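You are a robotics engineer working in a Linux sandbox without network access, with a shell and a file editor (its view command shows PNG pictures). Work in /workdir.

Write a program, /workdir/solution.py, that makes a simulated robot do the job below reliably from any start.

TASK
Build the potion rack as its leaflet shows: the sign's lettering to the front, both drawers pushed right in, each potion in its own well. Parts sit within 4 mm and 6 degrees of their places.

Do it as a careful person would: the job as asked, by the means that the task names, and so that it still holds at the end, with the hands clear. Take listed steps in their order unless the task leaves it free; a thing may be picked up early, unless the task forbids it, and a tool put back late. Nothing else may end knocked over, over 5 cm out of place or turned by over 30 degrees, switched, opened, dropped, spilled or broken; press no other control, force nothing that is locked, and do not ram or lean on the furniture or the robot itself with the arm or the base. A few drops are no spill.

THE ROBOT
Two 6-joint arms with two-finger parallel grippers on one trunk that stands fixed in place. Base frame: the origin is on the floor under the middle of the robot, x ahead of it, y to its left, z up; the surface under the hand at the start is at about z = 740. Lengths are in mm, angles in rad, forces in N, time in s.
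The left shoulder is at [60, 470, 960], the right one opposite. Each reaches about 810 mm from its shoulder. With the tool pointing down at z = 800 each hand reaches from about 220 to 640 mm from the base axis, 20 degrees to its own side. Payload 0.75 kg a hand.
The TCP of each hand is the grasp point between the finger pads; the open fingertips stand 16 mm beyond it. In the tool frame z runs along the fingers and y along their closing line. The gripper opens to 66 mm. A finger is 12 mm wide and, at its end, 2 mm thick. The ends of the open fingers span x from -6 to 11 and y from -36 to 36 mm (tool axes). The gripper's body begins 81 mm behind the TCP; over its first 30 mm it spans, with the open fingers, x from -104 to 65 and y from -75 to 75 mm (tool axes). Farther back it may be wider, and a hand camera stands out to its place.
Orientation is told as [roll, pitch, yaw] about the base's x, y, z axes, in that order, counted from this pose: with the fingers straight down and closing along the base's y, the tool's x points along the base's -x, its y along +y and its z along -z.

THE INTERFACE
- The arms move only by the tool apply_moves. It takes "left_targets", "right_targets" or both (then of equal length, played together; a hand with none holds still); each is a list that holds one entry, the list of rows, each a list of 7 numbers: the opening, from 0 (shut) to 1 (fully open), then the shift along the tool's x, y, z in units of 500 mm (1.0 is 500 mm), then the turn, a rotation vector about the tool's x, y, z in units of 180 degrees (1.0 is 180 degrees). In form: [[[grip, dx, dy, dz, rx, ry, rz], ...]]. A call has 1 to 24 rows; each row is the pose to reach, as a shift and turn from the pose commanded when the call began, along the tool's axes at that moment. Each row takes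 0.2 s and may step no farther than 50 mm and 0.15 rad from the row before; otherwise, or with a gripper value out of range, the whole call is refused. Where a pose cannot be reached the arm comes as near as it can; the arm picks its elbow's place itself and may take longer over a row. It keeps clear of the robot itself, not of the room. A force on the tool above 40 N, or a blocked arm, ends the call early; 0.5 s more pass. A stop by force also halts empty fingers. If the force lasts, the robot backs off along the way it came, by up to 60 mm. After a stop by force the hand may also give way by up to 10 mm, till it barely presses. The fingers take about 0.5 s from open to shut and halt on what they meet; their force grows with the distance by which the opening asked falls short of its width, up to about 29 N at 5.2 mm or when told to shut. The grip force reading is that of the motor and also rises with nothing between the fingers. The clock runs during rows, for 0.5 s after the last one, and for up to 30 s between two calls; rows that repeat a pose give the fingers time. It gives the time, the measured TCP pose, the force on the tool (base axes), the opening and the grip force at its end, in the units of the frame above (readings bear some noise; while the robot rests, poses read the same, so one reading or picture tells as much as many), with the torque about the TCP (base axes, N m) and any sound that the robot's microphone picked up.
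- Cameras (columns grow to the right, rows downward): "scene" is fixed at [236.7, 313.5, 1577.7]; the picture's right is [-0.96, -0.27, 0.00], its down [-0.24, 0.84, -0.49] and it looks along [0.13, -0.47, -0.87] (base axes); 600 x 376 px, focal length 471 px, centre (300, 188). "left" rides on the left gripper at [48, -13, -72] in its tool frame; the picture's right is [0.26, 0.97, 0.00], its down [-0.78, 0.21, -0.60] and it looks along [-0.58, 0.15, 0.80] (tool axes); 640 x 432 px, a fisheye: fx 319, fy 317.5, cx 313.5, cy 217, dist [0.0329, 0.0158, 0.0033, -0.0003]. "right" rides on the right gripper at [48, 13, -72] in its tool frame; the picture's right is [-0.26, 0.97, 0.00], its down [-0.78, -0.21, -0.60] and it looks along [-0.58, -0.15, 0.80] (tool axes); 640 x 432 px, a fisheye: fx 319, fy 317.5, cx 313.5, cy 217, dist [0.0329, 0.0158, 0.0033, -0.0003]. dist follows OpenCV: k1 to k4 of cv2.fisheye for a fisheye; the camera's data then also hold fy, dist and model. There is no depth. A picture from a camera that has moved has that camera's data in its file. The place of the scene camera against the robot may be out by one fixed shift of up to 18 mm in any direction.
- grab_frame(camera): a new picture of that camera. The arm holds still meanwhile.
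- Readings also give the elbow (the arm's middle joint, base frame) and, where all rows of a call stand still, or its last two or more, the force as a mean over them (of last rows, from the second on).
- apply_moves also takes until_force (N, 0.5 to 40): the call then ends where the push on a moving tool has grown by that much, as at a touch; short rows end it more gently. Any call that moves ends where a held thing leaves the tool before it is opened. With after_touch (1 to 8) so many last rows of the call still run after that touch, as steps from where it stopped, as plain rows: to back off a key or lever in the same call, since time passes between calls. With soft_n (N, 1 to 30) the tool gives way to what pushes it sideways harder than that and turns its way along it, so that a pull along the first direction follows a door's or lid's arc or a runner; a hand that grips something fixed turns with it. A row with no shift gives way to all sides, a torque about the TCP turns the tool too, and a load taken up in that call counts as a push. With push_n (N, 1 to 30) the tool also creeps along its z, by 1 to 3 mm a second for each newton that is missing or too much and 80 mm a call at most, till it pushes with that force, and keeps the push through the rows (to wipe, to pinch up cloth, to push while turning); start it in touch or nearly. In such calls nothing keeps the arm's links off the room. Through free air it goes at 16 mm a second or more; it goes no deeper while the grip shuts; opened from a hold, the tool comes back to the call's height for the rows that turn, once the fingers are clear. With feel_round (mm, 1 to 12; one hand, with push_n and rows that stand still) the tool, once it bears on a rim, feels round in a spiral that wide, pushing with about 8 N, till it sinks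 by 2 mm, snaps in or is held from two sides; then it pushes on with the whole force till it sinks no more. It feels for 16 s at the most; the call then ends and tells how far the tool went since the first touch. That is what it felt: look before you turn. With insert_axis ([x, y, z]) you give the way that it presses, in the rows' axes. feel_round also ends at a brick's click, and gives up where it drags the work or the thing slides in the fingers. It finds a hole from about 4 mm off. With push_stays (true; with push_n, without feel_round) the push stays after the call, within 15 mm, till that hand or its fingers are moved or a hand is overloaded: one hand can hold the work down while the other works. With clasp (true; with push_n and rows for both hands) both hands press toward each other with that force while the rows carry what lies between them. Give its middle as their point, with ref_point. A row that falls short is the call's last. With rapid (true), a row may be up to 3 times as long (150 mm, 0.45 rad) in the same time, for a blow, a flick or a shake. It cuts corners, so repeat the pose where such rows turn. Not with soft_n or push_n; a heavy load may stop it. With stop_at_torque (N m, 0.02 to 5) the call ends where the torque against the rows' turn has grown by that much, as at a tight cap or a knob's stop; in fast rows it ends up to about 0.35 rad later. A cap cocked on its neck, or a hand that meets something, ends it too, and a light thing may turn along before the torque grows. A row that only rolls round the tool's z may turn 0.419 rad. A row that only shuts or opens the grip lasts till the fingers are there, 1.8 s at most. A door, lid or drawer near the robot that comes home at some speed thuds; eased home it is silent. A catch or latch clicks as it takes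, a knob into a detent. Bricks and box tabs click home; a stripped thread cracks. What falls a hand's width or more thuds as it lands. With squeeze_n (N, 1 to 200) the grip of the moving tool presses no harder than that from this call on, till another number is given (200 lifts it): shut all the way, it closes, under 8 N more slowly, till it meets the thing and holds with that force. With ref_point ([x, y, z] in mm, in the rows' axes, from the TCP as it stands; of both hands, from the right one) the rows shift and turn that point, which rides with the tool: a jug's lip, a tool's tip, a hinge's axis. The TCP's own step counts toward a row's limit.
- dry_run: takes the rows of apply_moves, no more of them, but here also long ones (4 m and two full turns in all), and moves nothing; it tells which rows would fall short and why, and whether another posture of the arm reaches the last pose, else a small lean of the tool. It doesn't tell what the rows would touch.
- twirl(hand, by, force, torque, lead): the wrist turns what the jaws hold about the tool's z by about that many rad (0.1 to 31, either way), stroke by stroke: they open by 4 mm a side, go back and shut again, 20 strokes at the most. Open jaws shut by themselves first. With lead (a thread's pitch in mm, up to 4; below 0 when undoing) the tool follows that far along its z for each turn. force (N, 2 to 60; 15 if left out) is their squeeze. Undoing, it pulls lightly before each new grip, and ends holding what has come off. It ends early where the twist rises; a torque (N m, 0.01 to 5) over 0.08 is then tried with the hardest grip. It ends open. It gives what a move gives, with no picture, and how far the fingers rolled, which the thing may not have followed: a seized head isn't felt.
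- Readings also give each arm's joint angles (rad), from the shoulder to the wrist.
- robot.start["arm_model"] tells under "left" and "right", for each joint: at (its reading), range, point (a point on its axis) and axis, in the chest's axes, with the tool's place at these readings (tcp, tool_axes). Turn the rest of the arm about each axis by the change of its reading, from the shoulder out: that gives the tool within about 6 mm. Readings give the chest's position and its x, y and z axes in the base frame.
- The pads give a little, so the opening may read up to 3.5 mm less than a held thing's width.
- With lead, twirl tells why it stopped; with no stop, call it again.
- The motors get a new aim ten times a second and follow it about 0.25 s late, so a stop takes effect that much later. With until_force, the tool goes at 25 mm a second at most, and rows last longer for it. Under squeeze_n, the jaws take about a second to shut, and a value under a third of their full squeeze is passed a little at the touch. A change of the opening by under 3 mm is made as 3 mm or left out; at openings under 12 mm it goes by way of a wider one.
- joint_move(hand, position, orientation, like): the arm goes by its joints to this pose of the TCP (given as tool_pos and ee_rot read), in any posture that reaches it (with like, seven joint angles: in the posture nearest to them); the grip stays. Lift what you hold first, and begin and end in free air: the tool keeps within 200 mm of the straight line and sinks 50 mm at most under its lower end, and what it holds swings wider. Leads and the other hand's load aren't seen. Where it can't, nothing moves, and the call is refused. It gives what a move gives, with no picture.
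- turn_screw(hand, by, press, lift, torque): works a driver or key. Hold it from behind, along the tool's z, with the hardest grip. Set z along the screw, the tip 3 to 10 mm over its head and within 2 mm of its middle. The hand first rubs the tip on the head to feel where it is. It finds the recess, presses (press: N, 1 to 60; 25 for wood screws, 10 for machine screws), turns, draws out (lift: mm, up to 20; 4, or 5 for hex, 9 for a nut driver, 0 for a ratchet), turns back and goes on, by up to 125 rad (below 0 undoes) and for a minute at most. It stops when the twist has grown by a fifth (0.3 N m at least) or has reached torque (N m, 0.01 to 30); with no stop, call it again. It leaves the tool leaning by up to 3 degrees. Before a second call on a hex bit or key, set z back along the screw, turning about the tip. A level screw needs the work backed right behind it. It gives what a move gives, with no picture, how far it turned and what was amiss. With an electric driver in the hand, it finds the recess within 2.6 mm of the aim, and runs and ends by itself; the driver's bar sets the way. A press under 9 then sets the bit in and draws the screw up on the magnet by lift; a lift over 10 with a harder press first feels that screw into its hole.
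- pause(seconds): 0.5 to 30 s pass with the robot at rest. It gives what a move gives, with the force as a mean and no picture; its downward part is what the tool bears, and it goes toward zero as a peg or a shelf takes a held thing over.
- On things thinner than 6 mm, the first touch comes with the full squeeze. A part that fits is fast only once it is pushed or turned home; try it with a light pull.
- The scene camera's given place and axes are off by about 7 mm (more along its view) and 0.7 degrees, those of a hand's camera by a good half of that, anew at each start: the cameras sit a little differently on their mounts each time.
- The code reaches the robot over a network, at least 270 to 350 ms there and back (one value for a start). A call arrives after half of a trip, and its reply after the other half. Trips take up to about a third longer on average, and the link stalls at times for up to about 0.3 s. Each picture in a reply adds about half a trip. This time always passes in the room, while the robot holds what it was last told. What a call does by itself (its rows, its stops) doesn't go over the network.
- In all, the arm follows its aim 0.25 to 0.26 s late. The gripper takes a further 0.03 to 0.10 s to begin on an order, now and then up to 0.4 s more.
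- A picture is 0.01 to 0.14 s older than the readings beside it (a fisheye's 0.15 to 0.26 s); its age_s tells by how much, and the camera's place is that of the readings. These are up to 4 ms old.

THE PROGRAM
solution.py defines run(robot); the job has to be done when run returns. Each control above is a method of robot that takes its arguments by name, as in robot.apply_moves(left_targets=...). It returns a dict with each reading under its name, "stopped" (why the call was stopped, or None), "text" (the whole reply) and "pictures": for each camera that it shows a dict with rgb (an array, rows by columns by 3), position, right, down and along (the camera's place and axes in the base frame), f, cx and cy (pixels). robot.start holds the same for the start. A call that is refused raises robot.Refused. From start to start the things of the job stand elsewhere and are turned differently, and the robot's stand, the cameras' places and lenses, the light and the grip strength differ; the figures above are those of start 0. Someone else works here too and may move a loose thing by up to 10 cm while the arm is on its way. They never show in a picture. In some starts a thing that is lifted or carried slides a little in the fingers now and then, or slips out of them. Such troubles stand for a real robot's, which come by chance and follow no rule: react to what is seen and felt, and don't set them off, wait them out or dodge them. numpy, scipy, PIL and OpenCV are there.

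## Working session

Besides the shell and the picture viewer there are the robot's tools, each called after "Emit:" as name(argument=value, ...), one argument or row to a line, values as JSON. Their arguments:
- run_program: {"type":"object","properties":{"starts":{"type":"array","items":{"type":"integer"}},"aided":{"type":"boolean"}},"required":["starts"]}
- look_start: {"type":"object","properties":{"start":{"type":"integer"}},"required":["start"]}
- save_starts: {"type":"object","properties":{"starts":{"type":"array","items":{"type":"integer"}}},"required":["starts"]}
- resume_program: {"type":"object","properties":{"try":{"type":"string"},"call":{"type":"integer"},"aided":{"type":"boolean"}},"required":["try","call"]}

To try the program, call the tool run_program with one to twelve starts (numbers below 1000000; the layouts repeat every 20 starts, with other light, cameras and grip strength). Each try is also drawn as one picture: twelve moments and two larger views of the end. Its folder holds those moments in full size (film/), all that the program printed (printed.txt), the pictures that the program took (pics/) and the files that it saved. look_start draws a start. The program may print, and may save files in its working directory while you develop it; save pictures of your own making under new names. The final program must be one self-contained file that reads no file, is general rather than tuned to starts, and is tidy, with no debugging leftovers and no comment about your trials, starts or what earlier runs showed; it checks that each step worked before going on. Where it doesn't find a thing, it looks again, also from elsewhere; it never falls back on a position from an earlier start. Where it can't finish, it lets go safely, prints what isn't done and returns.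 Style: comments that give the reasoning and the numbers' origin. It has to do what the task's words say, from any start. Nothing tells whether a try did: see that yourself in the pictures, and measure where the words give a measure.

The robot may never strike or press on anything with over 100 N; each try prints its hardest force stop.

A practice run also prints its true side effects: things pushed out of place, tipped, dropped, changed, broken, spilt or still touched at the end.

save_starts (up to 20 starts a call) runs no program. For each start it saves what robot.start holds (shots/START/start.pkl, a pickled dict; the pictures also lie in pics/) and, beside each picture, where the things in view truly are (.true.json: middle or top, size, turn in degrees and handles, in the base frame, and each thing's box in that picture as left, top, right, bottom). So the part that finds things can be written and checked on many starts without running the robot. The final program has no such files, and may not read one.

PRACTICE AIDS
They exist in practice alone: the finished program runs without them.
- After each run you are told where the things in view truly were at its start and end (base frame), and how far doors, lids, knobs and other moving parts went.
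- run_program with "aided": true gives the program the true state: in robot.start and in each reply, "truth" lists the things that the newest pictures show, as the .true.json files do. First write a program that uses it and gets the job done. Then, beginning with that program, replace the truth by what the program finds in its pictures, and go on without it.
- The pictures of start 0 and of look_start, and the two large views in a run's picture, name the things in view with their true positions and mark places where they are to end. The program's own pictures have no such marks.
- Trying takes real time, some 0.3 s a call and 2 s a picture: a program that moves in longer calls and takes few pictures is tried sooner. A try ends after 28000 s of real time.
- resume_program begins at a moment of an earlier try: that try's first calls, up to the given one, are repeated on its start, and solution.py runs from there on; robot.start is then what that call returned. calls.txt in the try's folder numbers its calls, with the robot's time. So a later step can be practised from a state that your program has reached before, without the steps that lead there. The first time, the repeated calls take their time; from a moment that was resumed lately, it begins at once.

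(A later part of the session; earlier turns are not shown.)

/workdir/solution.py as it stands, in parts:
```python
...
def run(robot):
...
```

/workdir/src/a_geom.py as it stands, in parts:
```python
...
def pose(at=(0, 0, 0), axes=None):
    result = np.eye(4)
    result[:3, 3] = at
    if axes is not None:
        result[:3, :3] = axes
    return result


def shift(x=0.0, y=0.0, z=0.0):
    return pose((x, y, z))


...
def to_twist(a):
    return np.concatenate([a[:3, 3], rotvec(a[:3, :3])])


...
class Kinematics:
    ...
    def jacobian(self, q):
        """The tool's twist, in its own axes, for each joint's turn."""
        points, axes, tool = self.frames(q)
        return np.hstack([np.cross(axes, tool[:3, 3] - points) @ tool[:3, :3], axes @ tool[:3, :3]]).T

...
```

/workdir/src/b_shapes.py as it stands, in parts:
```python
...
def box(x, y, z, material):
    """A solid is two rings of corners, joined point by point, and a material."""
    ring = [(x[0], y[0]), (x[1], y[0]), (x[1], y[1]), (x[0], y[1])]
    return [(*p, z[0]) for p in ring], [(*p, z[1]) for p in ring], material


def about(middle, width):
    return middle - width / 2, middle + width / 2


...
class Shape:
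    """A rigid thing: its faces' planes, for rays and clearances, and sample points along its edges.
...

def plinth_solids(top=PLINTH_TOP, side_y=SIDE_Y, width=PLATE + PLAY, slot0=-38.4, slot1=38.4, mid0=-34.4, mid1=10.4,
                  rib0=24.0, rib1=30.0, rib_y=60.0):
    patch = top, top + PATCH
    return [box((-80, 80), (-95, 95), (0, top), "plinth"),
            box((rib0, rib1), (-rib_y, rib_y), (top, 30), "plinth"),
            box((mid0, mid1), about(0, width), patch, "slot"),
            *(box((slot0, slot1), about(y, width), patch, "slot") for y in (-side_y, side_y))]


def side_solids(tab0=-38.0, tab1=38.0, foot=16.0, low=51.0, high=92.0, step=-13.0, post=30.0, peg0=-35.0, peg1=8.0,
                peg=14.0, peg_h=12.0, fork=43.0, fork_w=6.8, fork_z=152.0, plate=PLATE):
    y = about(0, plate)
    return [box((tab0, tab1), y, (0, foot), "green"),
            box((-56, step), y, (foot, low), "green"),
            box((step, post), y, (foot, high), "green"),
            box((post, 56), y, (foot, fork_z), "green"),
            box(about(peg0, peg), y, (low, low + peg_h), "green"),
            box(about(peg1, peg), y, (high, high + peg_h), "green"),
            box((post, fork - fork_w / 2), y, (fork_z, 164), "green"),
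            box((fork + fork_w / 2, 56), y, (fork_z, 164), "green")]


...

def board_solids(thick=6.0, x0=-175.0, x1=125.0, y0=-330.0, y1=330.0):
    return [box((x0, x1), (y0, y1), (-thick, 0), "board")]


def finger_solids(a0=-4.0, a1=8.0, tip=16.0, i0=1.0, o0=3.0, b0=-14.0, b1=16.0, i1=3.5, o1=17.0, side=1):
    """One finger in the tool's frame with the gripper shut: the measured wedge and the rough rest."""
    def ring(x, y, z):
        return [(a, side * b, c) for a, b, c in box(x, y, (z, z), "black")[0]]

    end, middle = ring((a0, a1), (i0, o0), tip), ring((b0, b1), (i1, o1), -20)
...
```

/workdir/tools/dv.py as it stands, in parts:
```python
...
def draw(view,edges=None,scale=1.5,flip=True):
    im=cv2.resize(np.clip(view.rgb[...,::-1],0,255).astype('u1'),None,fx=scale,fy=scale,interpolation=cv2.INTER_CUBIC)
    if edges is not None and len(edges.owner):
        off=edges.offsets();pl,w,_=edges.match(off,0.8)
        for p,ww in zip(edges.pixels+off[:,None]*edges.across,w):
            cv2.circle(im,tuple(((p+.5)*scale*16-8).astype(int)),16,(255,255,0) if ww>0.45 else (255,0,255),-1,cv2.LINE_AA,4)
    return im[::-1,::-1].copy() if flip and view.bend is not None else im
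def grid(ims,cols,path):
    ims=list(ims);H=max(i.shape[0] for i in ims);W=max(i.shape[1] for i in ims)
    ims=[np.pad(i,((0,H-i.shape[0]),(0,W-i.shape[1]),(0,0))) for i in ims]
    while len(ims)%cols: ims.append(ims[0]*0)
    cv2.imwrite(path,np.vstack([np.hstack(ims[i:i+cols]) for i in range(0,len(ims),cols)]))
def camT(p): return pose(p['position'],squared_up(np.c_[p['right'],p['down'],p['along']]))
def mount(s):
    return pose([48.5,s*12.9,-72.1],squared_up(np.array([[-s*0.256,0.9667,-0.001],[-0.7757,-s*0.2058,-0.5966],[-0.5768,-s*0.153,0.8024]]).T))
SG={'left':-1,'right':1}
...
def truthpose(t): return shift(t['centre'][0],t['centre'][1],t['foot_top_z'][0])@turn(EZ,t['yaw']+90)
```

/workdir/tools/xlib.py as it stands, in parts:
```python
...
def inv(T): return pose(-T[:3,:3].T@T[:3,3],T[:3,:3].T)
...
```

View /workdir/tmp/a.png

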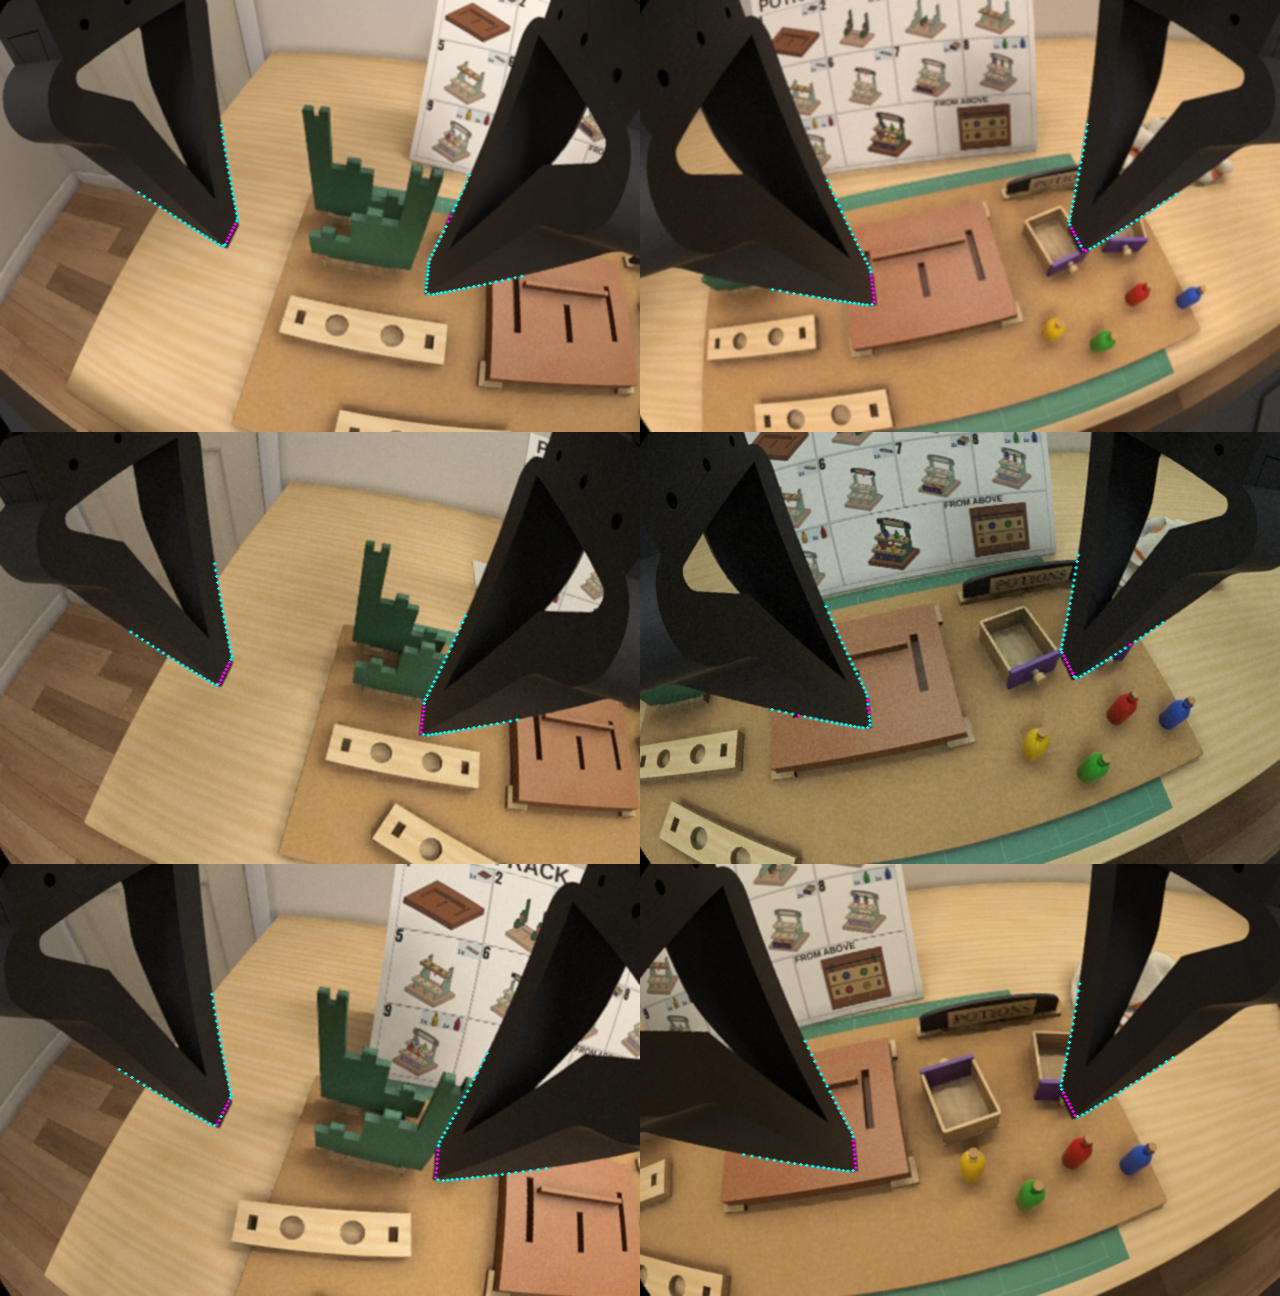

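```bash
cd /workdir; cat > tools/ba.py <<'E'
from dv import *
import inspect
class Par:
    """a parametric shape shared by bodies"""
    def __init__(s,name,fn,free=None,spacing=3.0,**fixed):
        s.name,s.fn,s.fixed,s.spacing=name,fn,fixed,spacing
        s.v={k:p.default for k,p in inspect.signature(fn).parameters.items() if isinstance(p.default,float) and k not in fixed}
        s.v0=dict(s.v);s.bodies=[];s.build()
    def solids(s,v):
        r=s.fn(**v,**s.fixed);return r if isinstance(r,tuple) else (r,[])
    def build(s):
        s.shape=Shape(*s.solids(s.v),spacing=s.spacing)
        for b in s.bodies:b.shape=s.shape
    def body(s,*a,**k):
        b=Body(s.name,a[0],s.shape,*a[1:],**k);s.bodies.append(b);b.par=s;return b
    def dpoints(s,k):
        v=dict(s.v);v[k]+=0.01;a,b=s.solids(v);C=np.vstack([np.vstack(x[:2]) for x in a+b]);e=s.shape.edges
        P=C[e[:,0].astype(int)]*(1-e[:,2:3])+C[e[:,1].astype(int)]*e[:,2:3]
        return (P-s.shape.points)*100
def ba(fits,pars,blurs=(3,2,1.5,1,0.8,0.7),sig=3.0,verbose=True):
    keys=list(dict.fromkeys((p.name,k) for p in pars for k in p.v));n=len(keys)
    for blur in blurs:
        dP={(id(p),k):p.dpoints(k) for p in pars for k in p.v}
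        cur=np.array([next(p for p in pars if p.name==a).v[k]-next(p for p in pars if p.name==a).v0[k] for a,k in keys])
        H=np.eye(n)/sig**2;g=-cur/sig**2;back=[];rs=[]
        for f in fits:
            f._look(reach=9);m=6*len(f.unknowns)
            A=np.zeros((m+n,m+n));b=np.zeros(m+n);A[:m,:m]=f.prior_weight;b[:m]=-f.prior_weight@f._departure()
            for e in f.edges:
                off=e.offsets();pl,w,_=e.match(off,blur);J=e.jacobian(f.unknowns);P=e.points();G=np.zeros((len(P),n))
                grad=((e.view.pixels(P+0.01*np.eye(3)[:,None])-e.view.pixels(P))*e.across).sum(2).T*100
                for i in np.unique(e.owner):
                    body=e.bodies[i];mine=e.owner==i
                    if getattr(body,'par',None) in pars:
                        for k in body.par.v:
                            G[mine,keys.index((body.par.name,k))]=((dP[id(body.par),k][e.index[mine]]@body.pose[:3,:3].T)*grad[mine]).sum(1)
                J=np.c_[J,G];A+=(J.T*w)@J;b+=(J.T*w)@(pl-off);rs.append((pl-off)[w>0.4])
            Ai=np.linalg.inv(A[:m,:m]);H+=A[m:,m:]-A[m:,:m]@Ai@A[:m,m:];g+=b[m:]-A[m:,:m]@Ai@b[:m];back.append((Ai,A[:m,m:],b[:m]))
        d=np.linalg.solve(H,g)
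        for f,(Ai,B,b) in zip(fits,back): f._move(Ai@(b-B@d))
        for p in pars:
            for k in p.v:p.v[k]+=d[keys.index((p.name,k))]
            p.build()
    sd=np.sqrt(np.diag(np.linalg.inv(H)));rs=np.concatenate(rs);print('rms',rs.std(),len(rs))
    for name in dict.fromkeys(p.name for p in pars):
        p=next(p for p in pars if p.name==name);print(name,', '.join(f"{k}={v:.2f}({sd[keys.index((name,k))]:.2f})" for k,v in p.v.items()))
    for f in fits: f._look(reach=5)
E
cat > tmp/t.py <<'E'
from ba import *
F={s:Par('finger',finger_solids,spacing=1.5,side=s,tip=16.0) for s in (-1,1)}
fits=[]
for st in range(20):
  d=pickle.load(open(f'shots/{st}/start.pkl','rb'))
  for h in SG:
    hand=Body('hand',camT(d['pictures'][h])@inv(mount(SG[h])))
    cam=Body('cam',mount(SG[h]),None,hand,spread(2.5,.3))
    fs=[F[s].body(shift(y=33*s),hand) for s in (-1,1)]
    fits.append(Fit([View(d['pictures'][h],cam)],fs,fs).run())
ba(fits,list(F.values()))
X=np.array([f._departure()*[1,1,1,57,57,57] for f in fits])
print(X[::2].mean(0),X[::2].std(0));print(X[1::2].mean(0),X[1::2].std(0));print(np.abs(X).max(0))
print(np.array([f.support(*f.measured)[1] for f in fits]))
E
./py tmp/t.py
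```

```text
rms 0.23231880236766997 3487
finger a0=-0.56(0.44), a1=9.28(0.42), i0=-0.29(0.14), o0=1.25(0.21), b0=-13.20(0.49), b1=16.77(0.44), i1=3.09(0.19), o1=15.89(0.54)
[0.78 0.61 0.52 0.03 0.03 0.02] [1.91 2.23 3.2  0.12 0.14 0.32]
[-0.81 -0.14 -0.08 -0.06  0.03 -0.16] [2.15 1.77 3.86 0.15 0.14 0.35]
[4.57 4.87 7.78 0.39 0.34 0.93]
[0.97 0.99 0.98 0.99 0.98 1.   0.99 1.   1.   0.99 0.99 0.97 1.   0.9  0.99 1.   0.99 0.99 1.   1.   1.   1.   0.97 1.   0.99 0.99 1.   0.99 0.99 0.97 0.99 0.89 0.88
 0.99 0.98 1.   0.99 0.99 0.89 0.99]
```

```bash
cd /workdir; sed -i 's/def finger_solids(.*/def finger_solids(a0=-0.6, a1=9.3, tip=16.0, i0=-0.3, o0=1.3, b0=-13.2, b1=16.8, i1=3.1, o1=15.9, side=1):/' src/b_shapes.py
cat >> tools/ba.py <<'E'
PARS={n:Par(n if 'potion' not in n.split()[-1] else 'potion',fn) for n,fn in MAKE.items()}
PARS['board']=Par('board',board_solids)
FING={s:Shape(*finger_solids(side=s),spacing=1.5) for s in (-1,1)}
def scene_from_truth(things):
    out=[]
    for t in things:
        if t['name'] in MAKE:
            T=truthpose(t);n=t['name']
            if n in('stepped side','drawer divider'): d=spread([.7,.5,.1],[1,.3,.5])
            elif n=='potions sign': d=spread([.5,.7,.1],[.2,1,.5])
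            elif n=='potion rack plinth': d=None;out.append(PARS['board'].body(T.copy(),None,spread([.3,.3,0],[0,0,.1])))
            else: d=spread([.5,.5,0],[0,0,.5])
            out.append(PARS[n].body(T,None,d))
    return out
def handview(p,h,width=66,mnt=None):
    hand=Body('hand',camT(p)@inv(mount(SG[h])))
    cam=Body('cam',mount(SG[h]),None,hand,spread(2.5,.3))
    fs=[Body('f',shift(y=width/2*s),FING[s],hand) for s in (-1,1)]
    v=View(p,cam)
    if mnt is None: Fit([v],fs,fs).run()
    else: cam.local=mnt
    cam.doubt=None;hand.doubt=spread(7,3)
    return hand,cam,fs,v
def alltruth(st):
    th={}
    for c in ['scene','left','right']:
        for t in json.load(open(f'/workdir/shots/{st}/pics/000_{c}.true.json'))['things']: th[(t['name'],tuple(t['centre']))]=t
    return list(th.values())
E
cat > tmp/t.py <<'E'
from ba import *
ims=[]
for st in range(20):
  d=pickle.load(open(f'shots/{st}/start.pkl','rb'))
  for h in SG:
    hand,cam,fs,v=handview(d['pictures'][h],h);B=scene_from_truth(alltruth(st));T0=hand.local.copy();t=time.time()
    for b in B:b.doubt=None
    f=Fit([v],B+fs,B).run()
    print(st,h,to_twist(inv(T0)@hand.local)*[1,1,1,57,57,57],np.round(f.support(*B),2),v.cast,round(time.time()-t,2))
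    if st<2: ims.append(draw(v,f.edges[0],1.3))
grid(ims,2,'tmp/a.png')
E
./py tmp/t.py
```

```text
0 left [-1.67  3.4   0.23 -2.12 -0.05  0.7 ] [1082.      0.78] [-0.09 -0.   -0.07] 0.24
0 right [ 1.13 -4.48 -4.26 -2.06  3.32 -1.64] [1322.      0.89] [-0.07  0.03 -0.06] 0.28
1 left [ 0.   -5.95 -0.76 -0.67 -3.22  4.58] [1311.     0.8] [-0.16  0.02 -0.05] 0.36
1 right [-1.32 -2.68 -2.7   0.44 -0.17  2.79] [1357.      0.84] [-0.26  0.02 -0.02] 0.33
2 left [ 1.9  -0.1  -1.66  0.55  0.78  3.47] [1442.      0.82] [ 0.13 -0.05 -0.12] 0.35
2 right [-4.85 -3.29 -1.03  2.13  0.68 -0.66] [1305.      0.85] [-0.21 -0.03 -0.1 ] 0.27
3 left [ 0.25 -1.06 -2.2  -0.47 -0.75  0.46] [1328.      0.81] [-0.08  0.02  0.01] 0.37
3 right [-1.85  0.92 -4.05  0.13 -1.59  0.88] [1288.      0.84] [-0.12  0.01 -0.06] 0.26
4 left [ 2.96 -2.95 -0.82  1.43 -1.26  1.07] [1044.      0.81] [-0.1  -0.02 -0.04] 0.2
4 right [ 1.76  1.53 -3.21 -2.1   0.83 -0.35] [1246.      0.82] [-0.21 -0.08 -0.07] 0.24
5 left [ 2.6  -3.82 -1.27  2.6  -2.07 -5.29] [887.     0.78] [ 0.01 -0.03 -0.12] 0.17
5 right [ 3.85  7.83 -1.61 -2.8   0.02  2.71] [1410.      0.86] [-0.09  0.02 -0.08] 0.27
6 left [ 2.07 -3.09 -1.26  2.06 -0.65 -0.19] [1247.      0.83] [ 0.02  0.02 -0.02] 0.3
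6 right [ 3.97  4.77 -9.8  -0.1  -0.33 -2.92] [1362.      0.74] [-0.05 -0.01 -0.03] 0.34
7 left [ 1.29 -2.08 -2.15  0.53 -1.79  0.59] [1058.      0.76] [ 0.04 -0.   -0.09] 0.24
7 right [ 4.49  6.16 -5.68 -4.2   1.32 -0.27] [1329.     0.9] [ 0.05 -0.03 -0.1 ] 0.33
8 left [ 2.53 -4.42 -1.35  0.95 -0.67 -1.12] [1112.      0.65] [ 0.24 -0.09 -0.12] 0.28
8 right [-3.   -4.05 -1.34  1.81  0.14  0.49] [1247.      0.82] [ 0.02 -0.03 -0.11] 0.28
9 left [-0.64  0.24 -1.09 -0.19  0.18 -1.24] [915.     0.75] [-0.01 -0.   -0.06] 0.18
9 right [ 0.52 -2.98 -1.75 -0.58  1.76 -0.46] [1113.      0.74] [-0.16  0.01 -0.02] 0.2
10 left [ 2.68 -5.84 -0.39  1.22 -2.09 -3.46] [1007.      0.77] [-0.23 -0.03 -0.07] 0.19
10 right [ -1.66 -10.18  -3.26  -0.06   4.25  -1.04] [1127.     0.9] [-0.26 -0.01 -0.06] 0.24
11 left [-0.06  1.94 -1.54  0.36  0.87  0.71] [1228.     0.8] [ 0.09 -0.03 -0.05] 0.27
11 right [ 9.06  6.47 -6.32 -5.11  2.17  1.53] [1336.      0.88] [-0.05 -0.03 -0.05] 0.35
12 left [ 2.22 -4.59 -1.51  0.9  -1.83 -0.21] [1172.      0.81] [-0.02  0.01 -0.01] 0.41
12 right [ 1.17 -2.07 -2.45 -0.84  1.79 -0.51] [1281.      0.86] [-0.16 -0.01 -0.03] 0.36
13 left [ 2.61 -2.34 -1.66  1.41 -0.56  3.08] [1110.      0.79] [-0.02 -0.01 -0.01] 0.27
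13 right [ 2.13  2.64 -2.57 -0.54 -0.57 -1.44] [1345.      0.83] [-0.09 -0.01 -0.03] 0.36
14 left [ 3.19 -4.92 -1.61  1.47 -1.87  1.96] [1148.      0.79] [-0.02  0.    0.01] 0.21
14 right [ 0.19 -0.87 -1.89  0.32  0.5  -0.11] [1273.      0.85] [-0.14 -0.01 -0.01] 0.28
15 left [ 2.01 -3.05 -0.26  1.08 -0.76 -0.81] [1390.      0.82] [-0.01  0.02 -0.07] 0.25
15 right [ 3.42  9.74 -1.54 -1.36 -2.09 -3.38] [1433.      0.88] [-0.2   0.01 -0.07] 0.26
16 left [-2.89  4.41 -0.94 -4.04 -0.14  0.76] [1143.      0.78] [ 0.18 -0.04 -0.06] 0.24
16 right [ 4.73  4.83 -2.41 -1.79 -0.26  5.52] [1354.      0.86] [-0.    0.   -0.06] 0.38
17 left [-0.14  2.02 -1.47 -1.68  0.8   0.27] [846.     0.78] [-0.02 -0.01 -0.05] 0.26
17 right [-0.1  -6.7  -5.87 -1.24  3.33  0.77] [1282.      0.86] [ 0.   -0.01 -0.06] 0.3
18 left [ 0.54 -1.14 -2.26  1.26  0.37  2.61] [937.     0.72] [ 0.05 -0.02 -0.05] 0.23
18 right [ 3.16  2.04 -2.85 -2.6   2.38 -3.02] [1279.      0.89] [-0.   -0.03 -0.03] 0.38
19 left [-1.19 -1.22 -0.23 -1.96 -1.93  1.77] [976.     0.78] [-0.   -0.01 -0.05] 0.23
19 right [-3.62 -3.98 -2.86  1.1   0.93 -0.88] [1283.      0.88] [-0.03 -0.03 -0.06] 0.25
```

View /workdir/tmp/a.png

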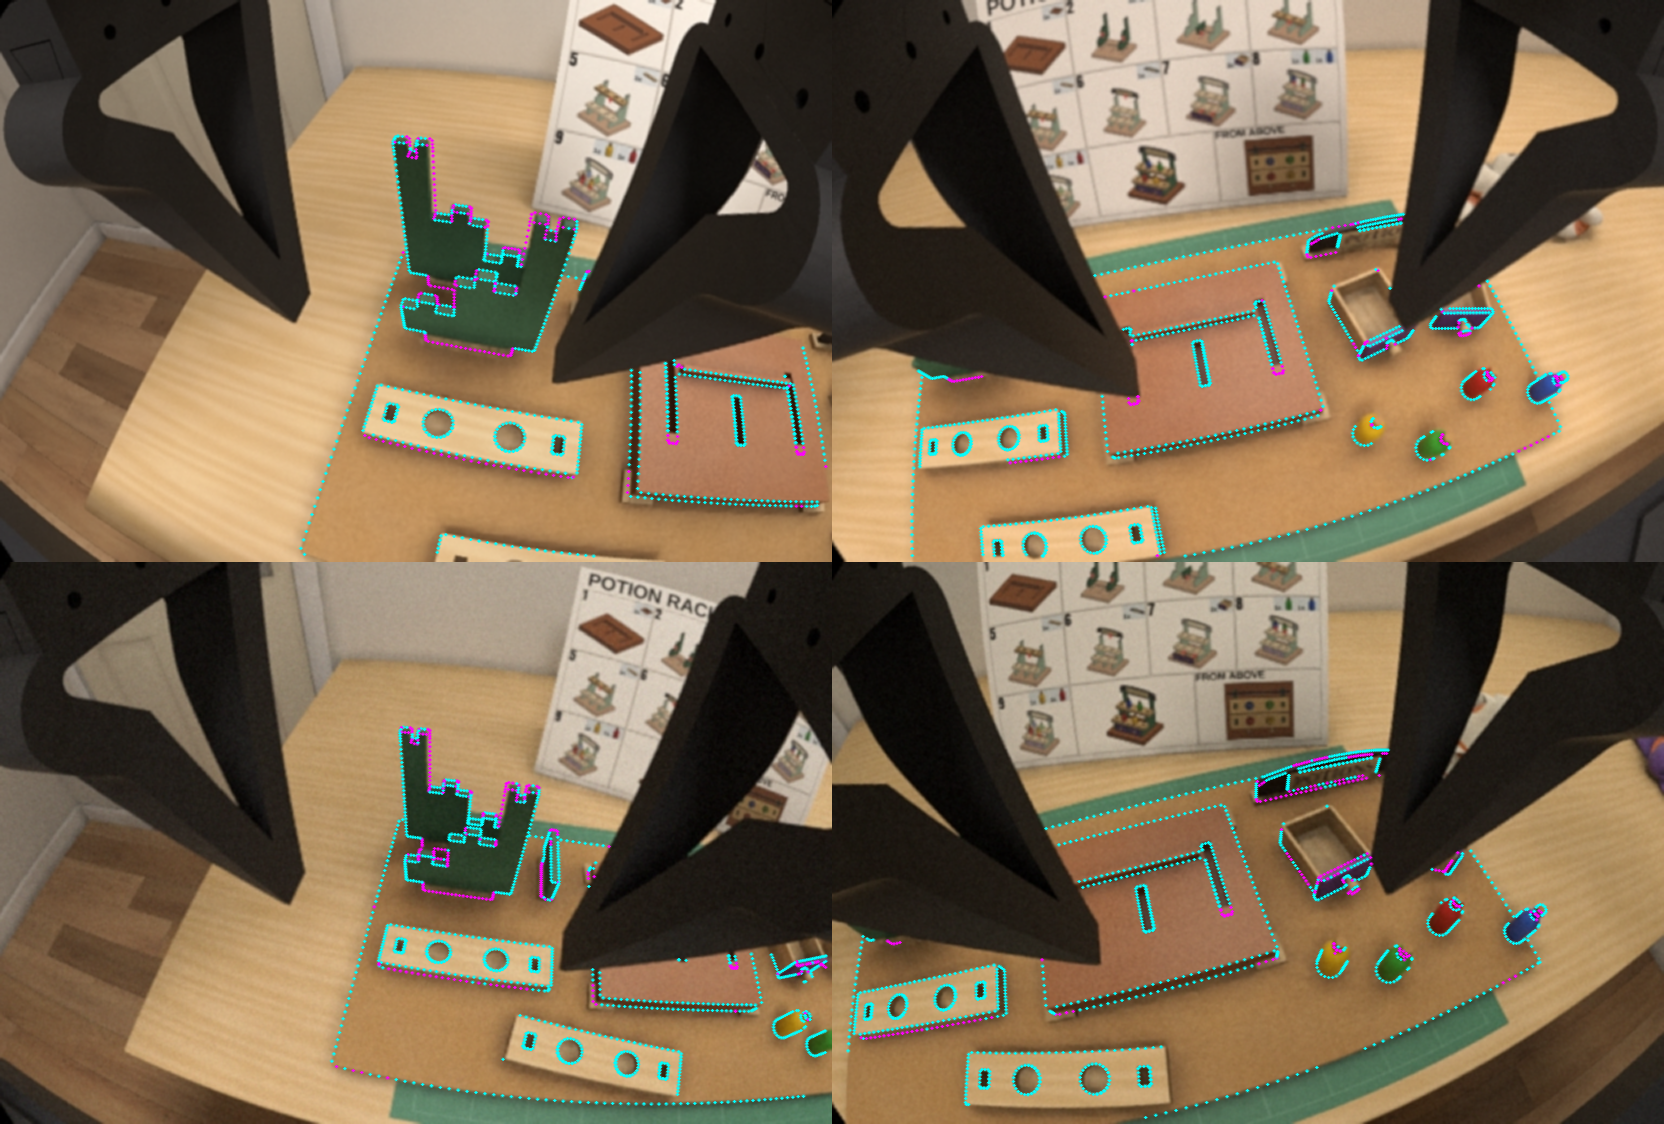

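```bash
cd /workdir; python3 - <<'E'
import re
s=open('src/b_shapes.py').read()
s=s.replace("slot0=-38.4, slot1=38.4","slot0=-30.4, slot1=42.4").replace("tab0=-38.0, tab1=38.0","tab0=-36.0, tab1=36.0").replace("post=30.0","post=32.0").replace("fork=43.0","fork=44.0")
s=s.replace('''def board_solids(thick=6.0, x0=-175.0, x1=125.0, y0=-330.0, y1=330.0):
    return [box((x0, x1), (y0, y1), (-thick, 0), "board")]
''','''def board_solids(thick=6.0, x0=-175.0, x1=125.0, y0=-330.0, y1=330.0):
    """The board, with the rails that hold the upright parts and the stops at the plinth's corners."""
    rails = [box(about(x + gap, 5), about(y, length), (0, height), "wood")
             for x, y, length, height, half in ((30, 244, 80, 12, 7), (90, 256, 80, 12, 7), (93, -222, 180, 12, 6))
             for gap in (-half, half)]
    rails += [box(about(60, 52), about(148 + gap, 5), (0, 12), "wood") for gap in (-7, 7)]
    stops = [box(about(x * 73, 28), about(y * 88, 28), (0, 8), "wood") for x in (-1, 1) for y in (-1, 1)]
    return [box((x0, x1), (y0, y1), (-thick, 0), "board")], rails + stops
''')
open('src/b_shapes.py','w').write(s)
E
cat > tmp/t.py <<'E'
from ba import *
fits=[]
for st in range(0,20,2):
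  d=pickle.load(open(f'shots/{st}/start.pkl','rb'))
  for h in SG:
    hand,cam,fs,v=handview(d['pictures'][h],h);B=scene_from_truth(alltruth(st))
    f=Fit([v],B+fs,B).run();fits.append(f)
D=pickle.load(open('runs/004_start11/data.pkl','rb'));ps=D['pics'];n0=len(fits);idx=[]
for i,p in enumerate(ps):
    if i<4 or 14<=i<20: continue
    hand,cam,fs,v=handview(p['p'],p['h']);B=scene_from_truth(alltruth(11));T0=hand.local.copy()
    M=[b for b in B if not(i>=11 and b.name=='stepped side' and b.local[0,3]<500)]
    f=Fit([v],B+fs,M).run();fits.append(f);idx.append(i)
    print(i,p['h'],to_twist(inv(T0)@hand.local)*[1,1,1,57,57,57],np.round(f.support(*M),2))
ba(fits,list(PARS.values()))
grid([draw(fits[n0+idx.index(i)].views[0],fits[n0+idx.index(i)].edges[0],1.4) for i in (7,11,22,24,26,27)],2,'tmp/a.png')
E
./py tmp/t.py
```

```text
4 left [-1.37 -1.53 -3.51  0.31  0.77  0.64] [39.    0.97]
5 left [ 0.63  1.15 -2.43  0.35  0.53  0.35] [761.     0.91]
6 left [-1.66  2.61  0.01 -0.32  0.83  0.21] [469.     0.85]
7 left [-1.26  4.59  0.41 -0.53  0.33  0.06] [476.     0.89]
8 left [-1.5   4.96  0.19 -0.39  0.23 -0.  ] [383.     0.86]
9 left [ 0.16  1.73 -2.14  0.68  0.63  0.45] [463.     0.95]
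10 left [ 1.13  0.41 -3.41  0.71  0.45  0.83] [472.     0.89]
11 left [-2.99  1.26 -0.75 -0.78  0.48  0.68] [587.     0.92]
12 left [ 0.57  0.13 -3.4   0.76 -0.95  0.3 ] [771.     0.86]
13 left [-0.75  1.63 -2.47  0.53 -1.15  0.21] [497.     0.78]
20 right [ 5.66  6.25 -6.13 -5.86  1.22  1.58] [599.     0.87]
21 right [-3.49  7.27 -2.95 -4.13 -4.54  1.63] [438.     0.88]
22 right [ 1.84  6.26 -6.66 -4.34 -0.55  4.88] [418.     0.92]
23 right [ 1.52 -0.88 -3.21 -5.31 -0.56  4.6 ] [518.     0.74]
24 right [ 0.4  -0.15 -4.26 -3.95 -0.32  5.83] [416.     0.78]
25 right [-0.19  6.14 -1.7  -6.19 -0.33  2.61] [721.    0.8]
26 right [-4.54  1.66 -2.22 -0.77 -5.18  4.66] [954.     0.72]
27 right [ 8.1   5.59 -5.08 -3.5   1.4   5.54] [705.     0.85]
rms 0.2894015861331573 30089
stepped side tab0=-36.71(0.44), tab1=34.88(0.36), foot=14.31(0.17), low=50.06(0.12), high=92.31(0.10), step=-11.76(0.09), post=32.37(0.07), peg0=-34.84(0.08), peg1=9.19(0.08), peg=13.98(0.09), peg_h=12.18(0.08), fork=44.15(0.09), fork_w=6.94(0.13), fork_z=152.63(0.16), plate=7.77(0.07)
drawer divider tab0=-21.85(1.24), tab1=22.38(0.83), foot=14.21(0.34), top=48.61(0.27), plate=7.77(0.17)
bottle tread hole_y=66.03(0.04), hole_l=14.53(0.08), hole_w=8.71(0.07), well_y=27.98(0.03), well_r=11.76(0.02)
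herb drawer back=41.77(0.14), half=28.16(0.04), wall=2.93(0.04), rim=31.03(0.09), front0=-29.70(0.11), front1=-25.04(0.11), front_y=27.97(0.07), front_z=33.78(0.11), knob=-42.70(0.15), neck=-35.80(0.19), knob_r=5.82(0.11), neck_r=3.24(0.14), knob_z=18.11(0.17), floor=3.76(1.30)
potions sign end=27.00(0.25), z1=32.56(0.16), z2=37.23(0.14), z3=39.12(0.16), label_y=55.31(0.11), label0=6.00(3.00), label1=32.22(0.12)
potion rack plinth top=20.00(0.05), side_y=66.00(0.03), width=8.46(0.04), slot0=-30.27(0.08), slot1=40.21(0.12), mid0=-35.25(0.10), mid1=9.14(0.15), rib0=22.63(0.05), rib1=27.89(0.17), rib_y=57.76(0.11)
potion 
board thick=7.46(0.19), x0=-173.90(0.10), x1=124.38(0.12), y0=-328.75(0.17), y1=330.07(0.11)
```

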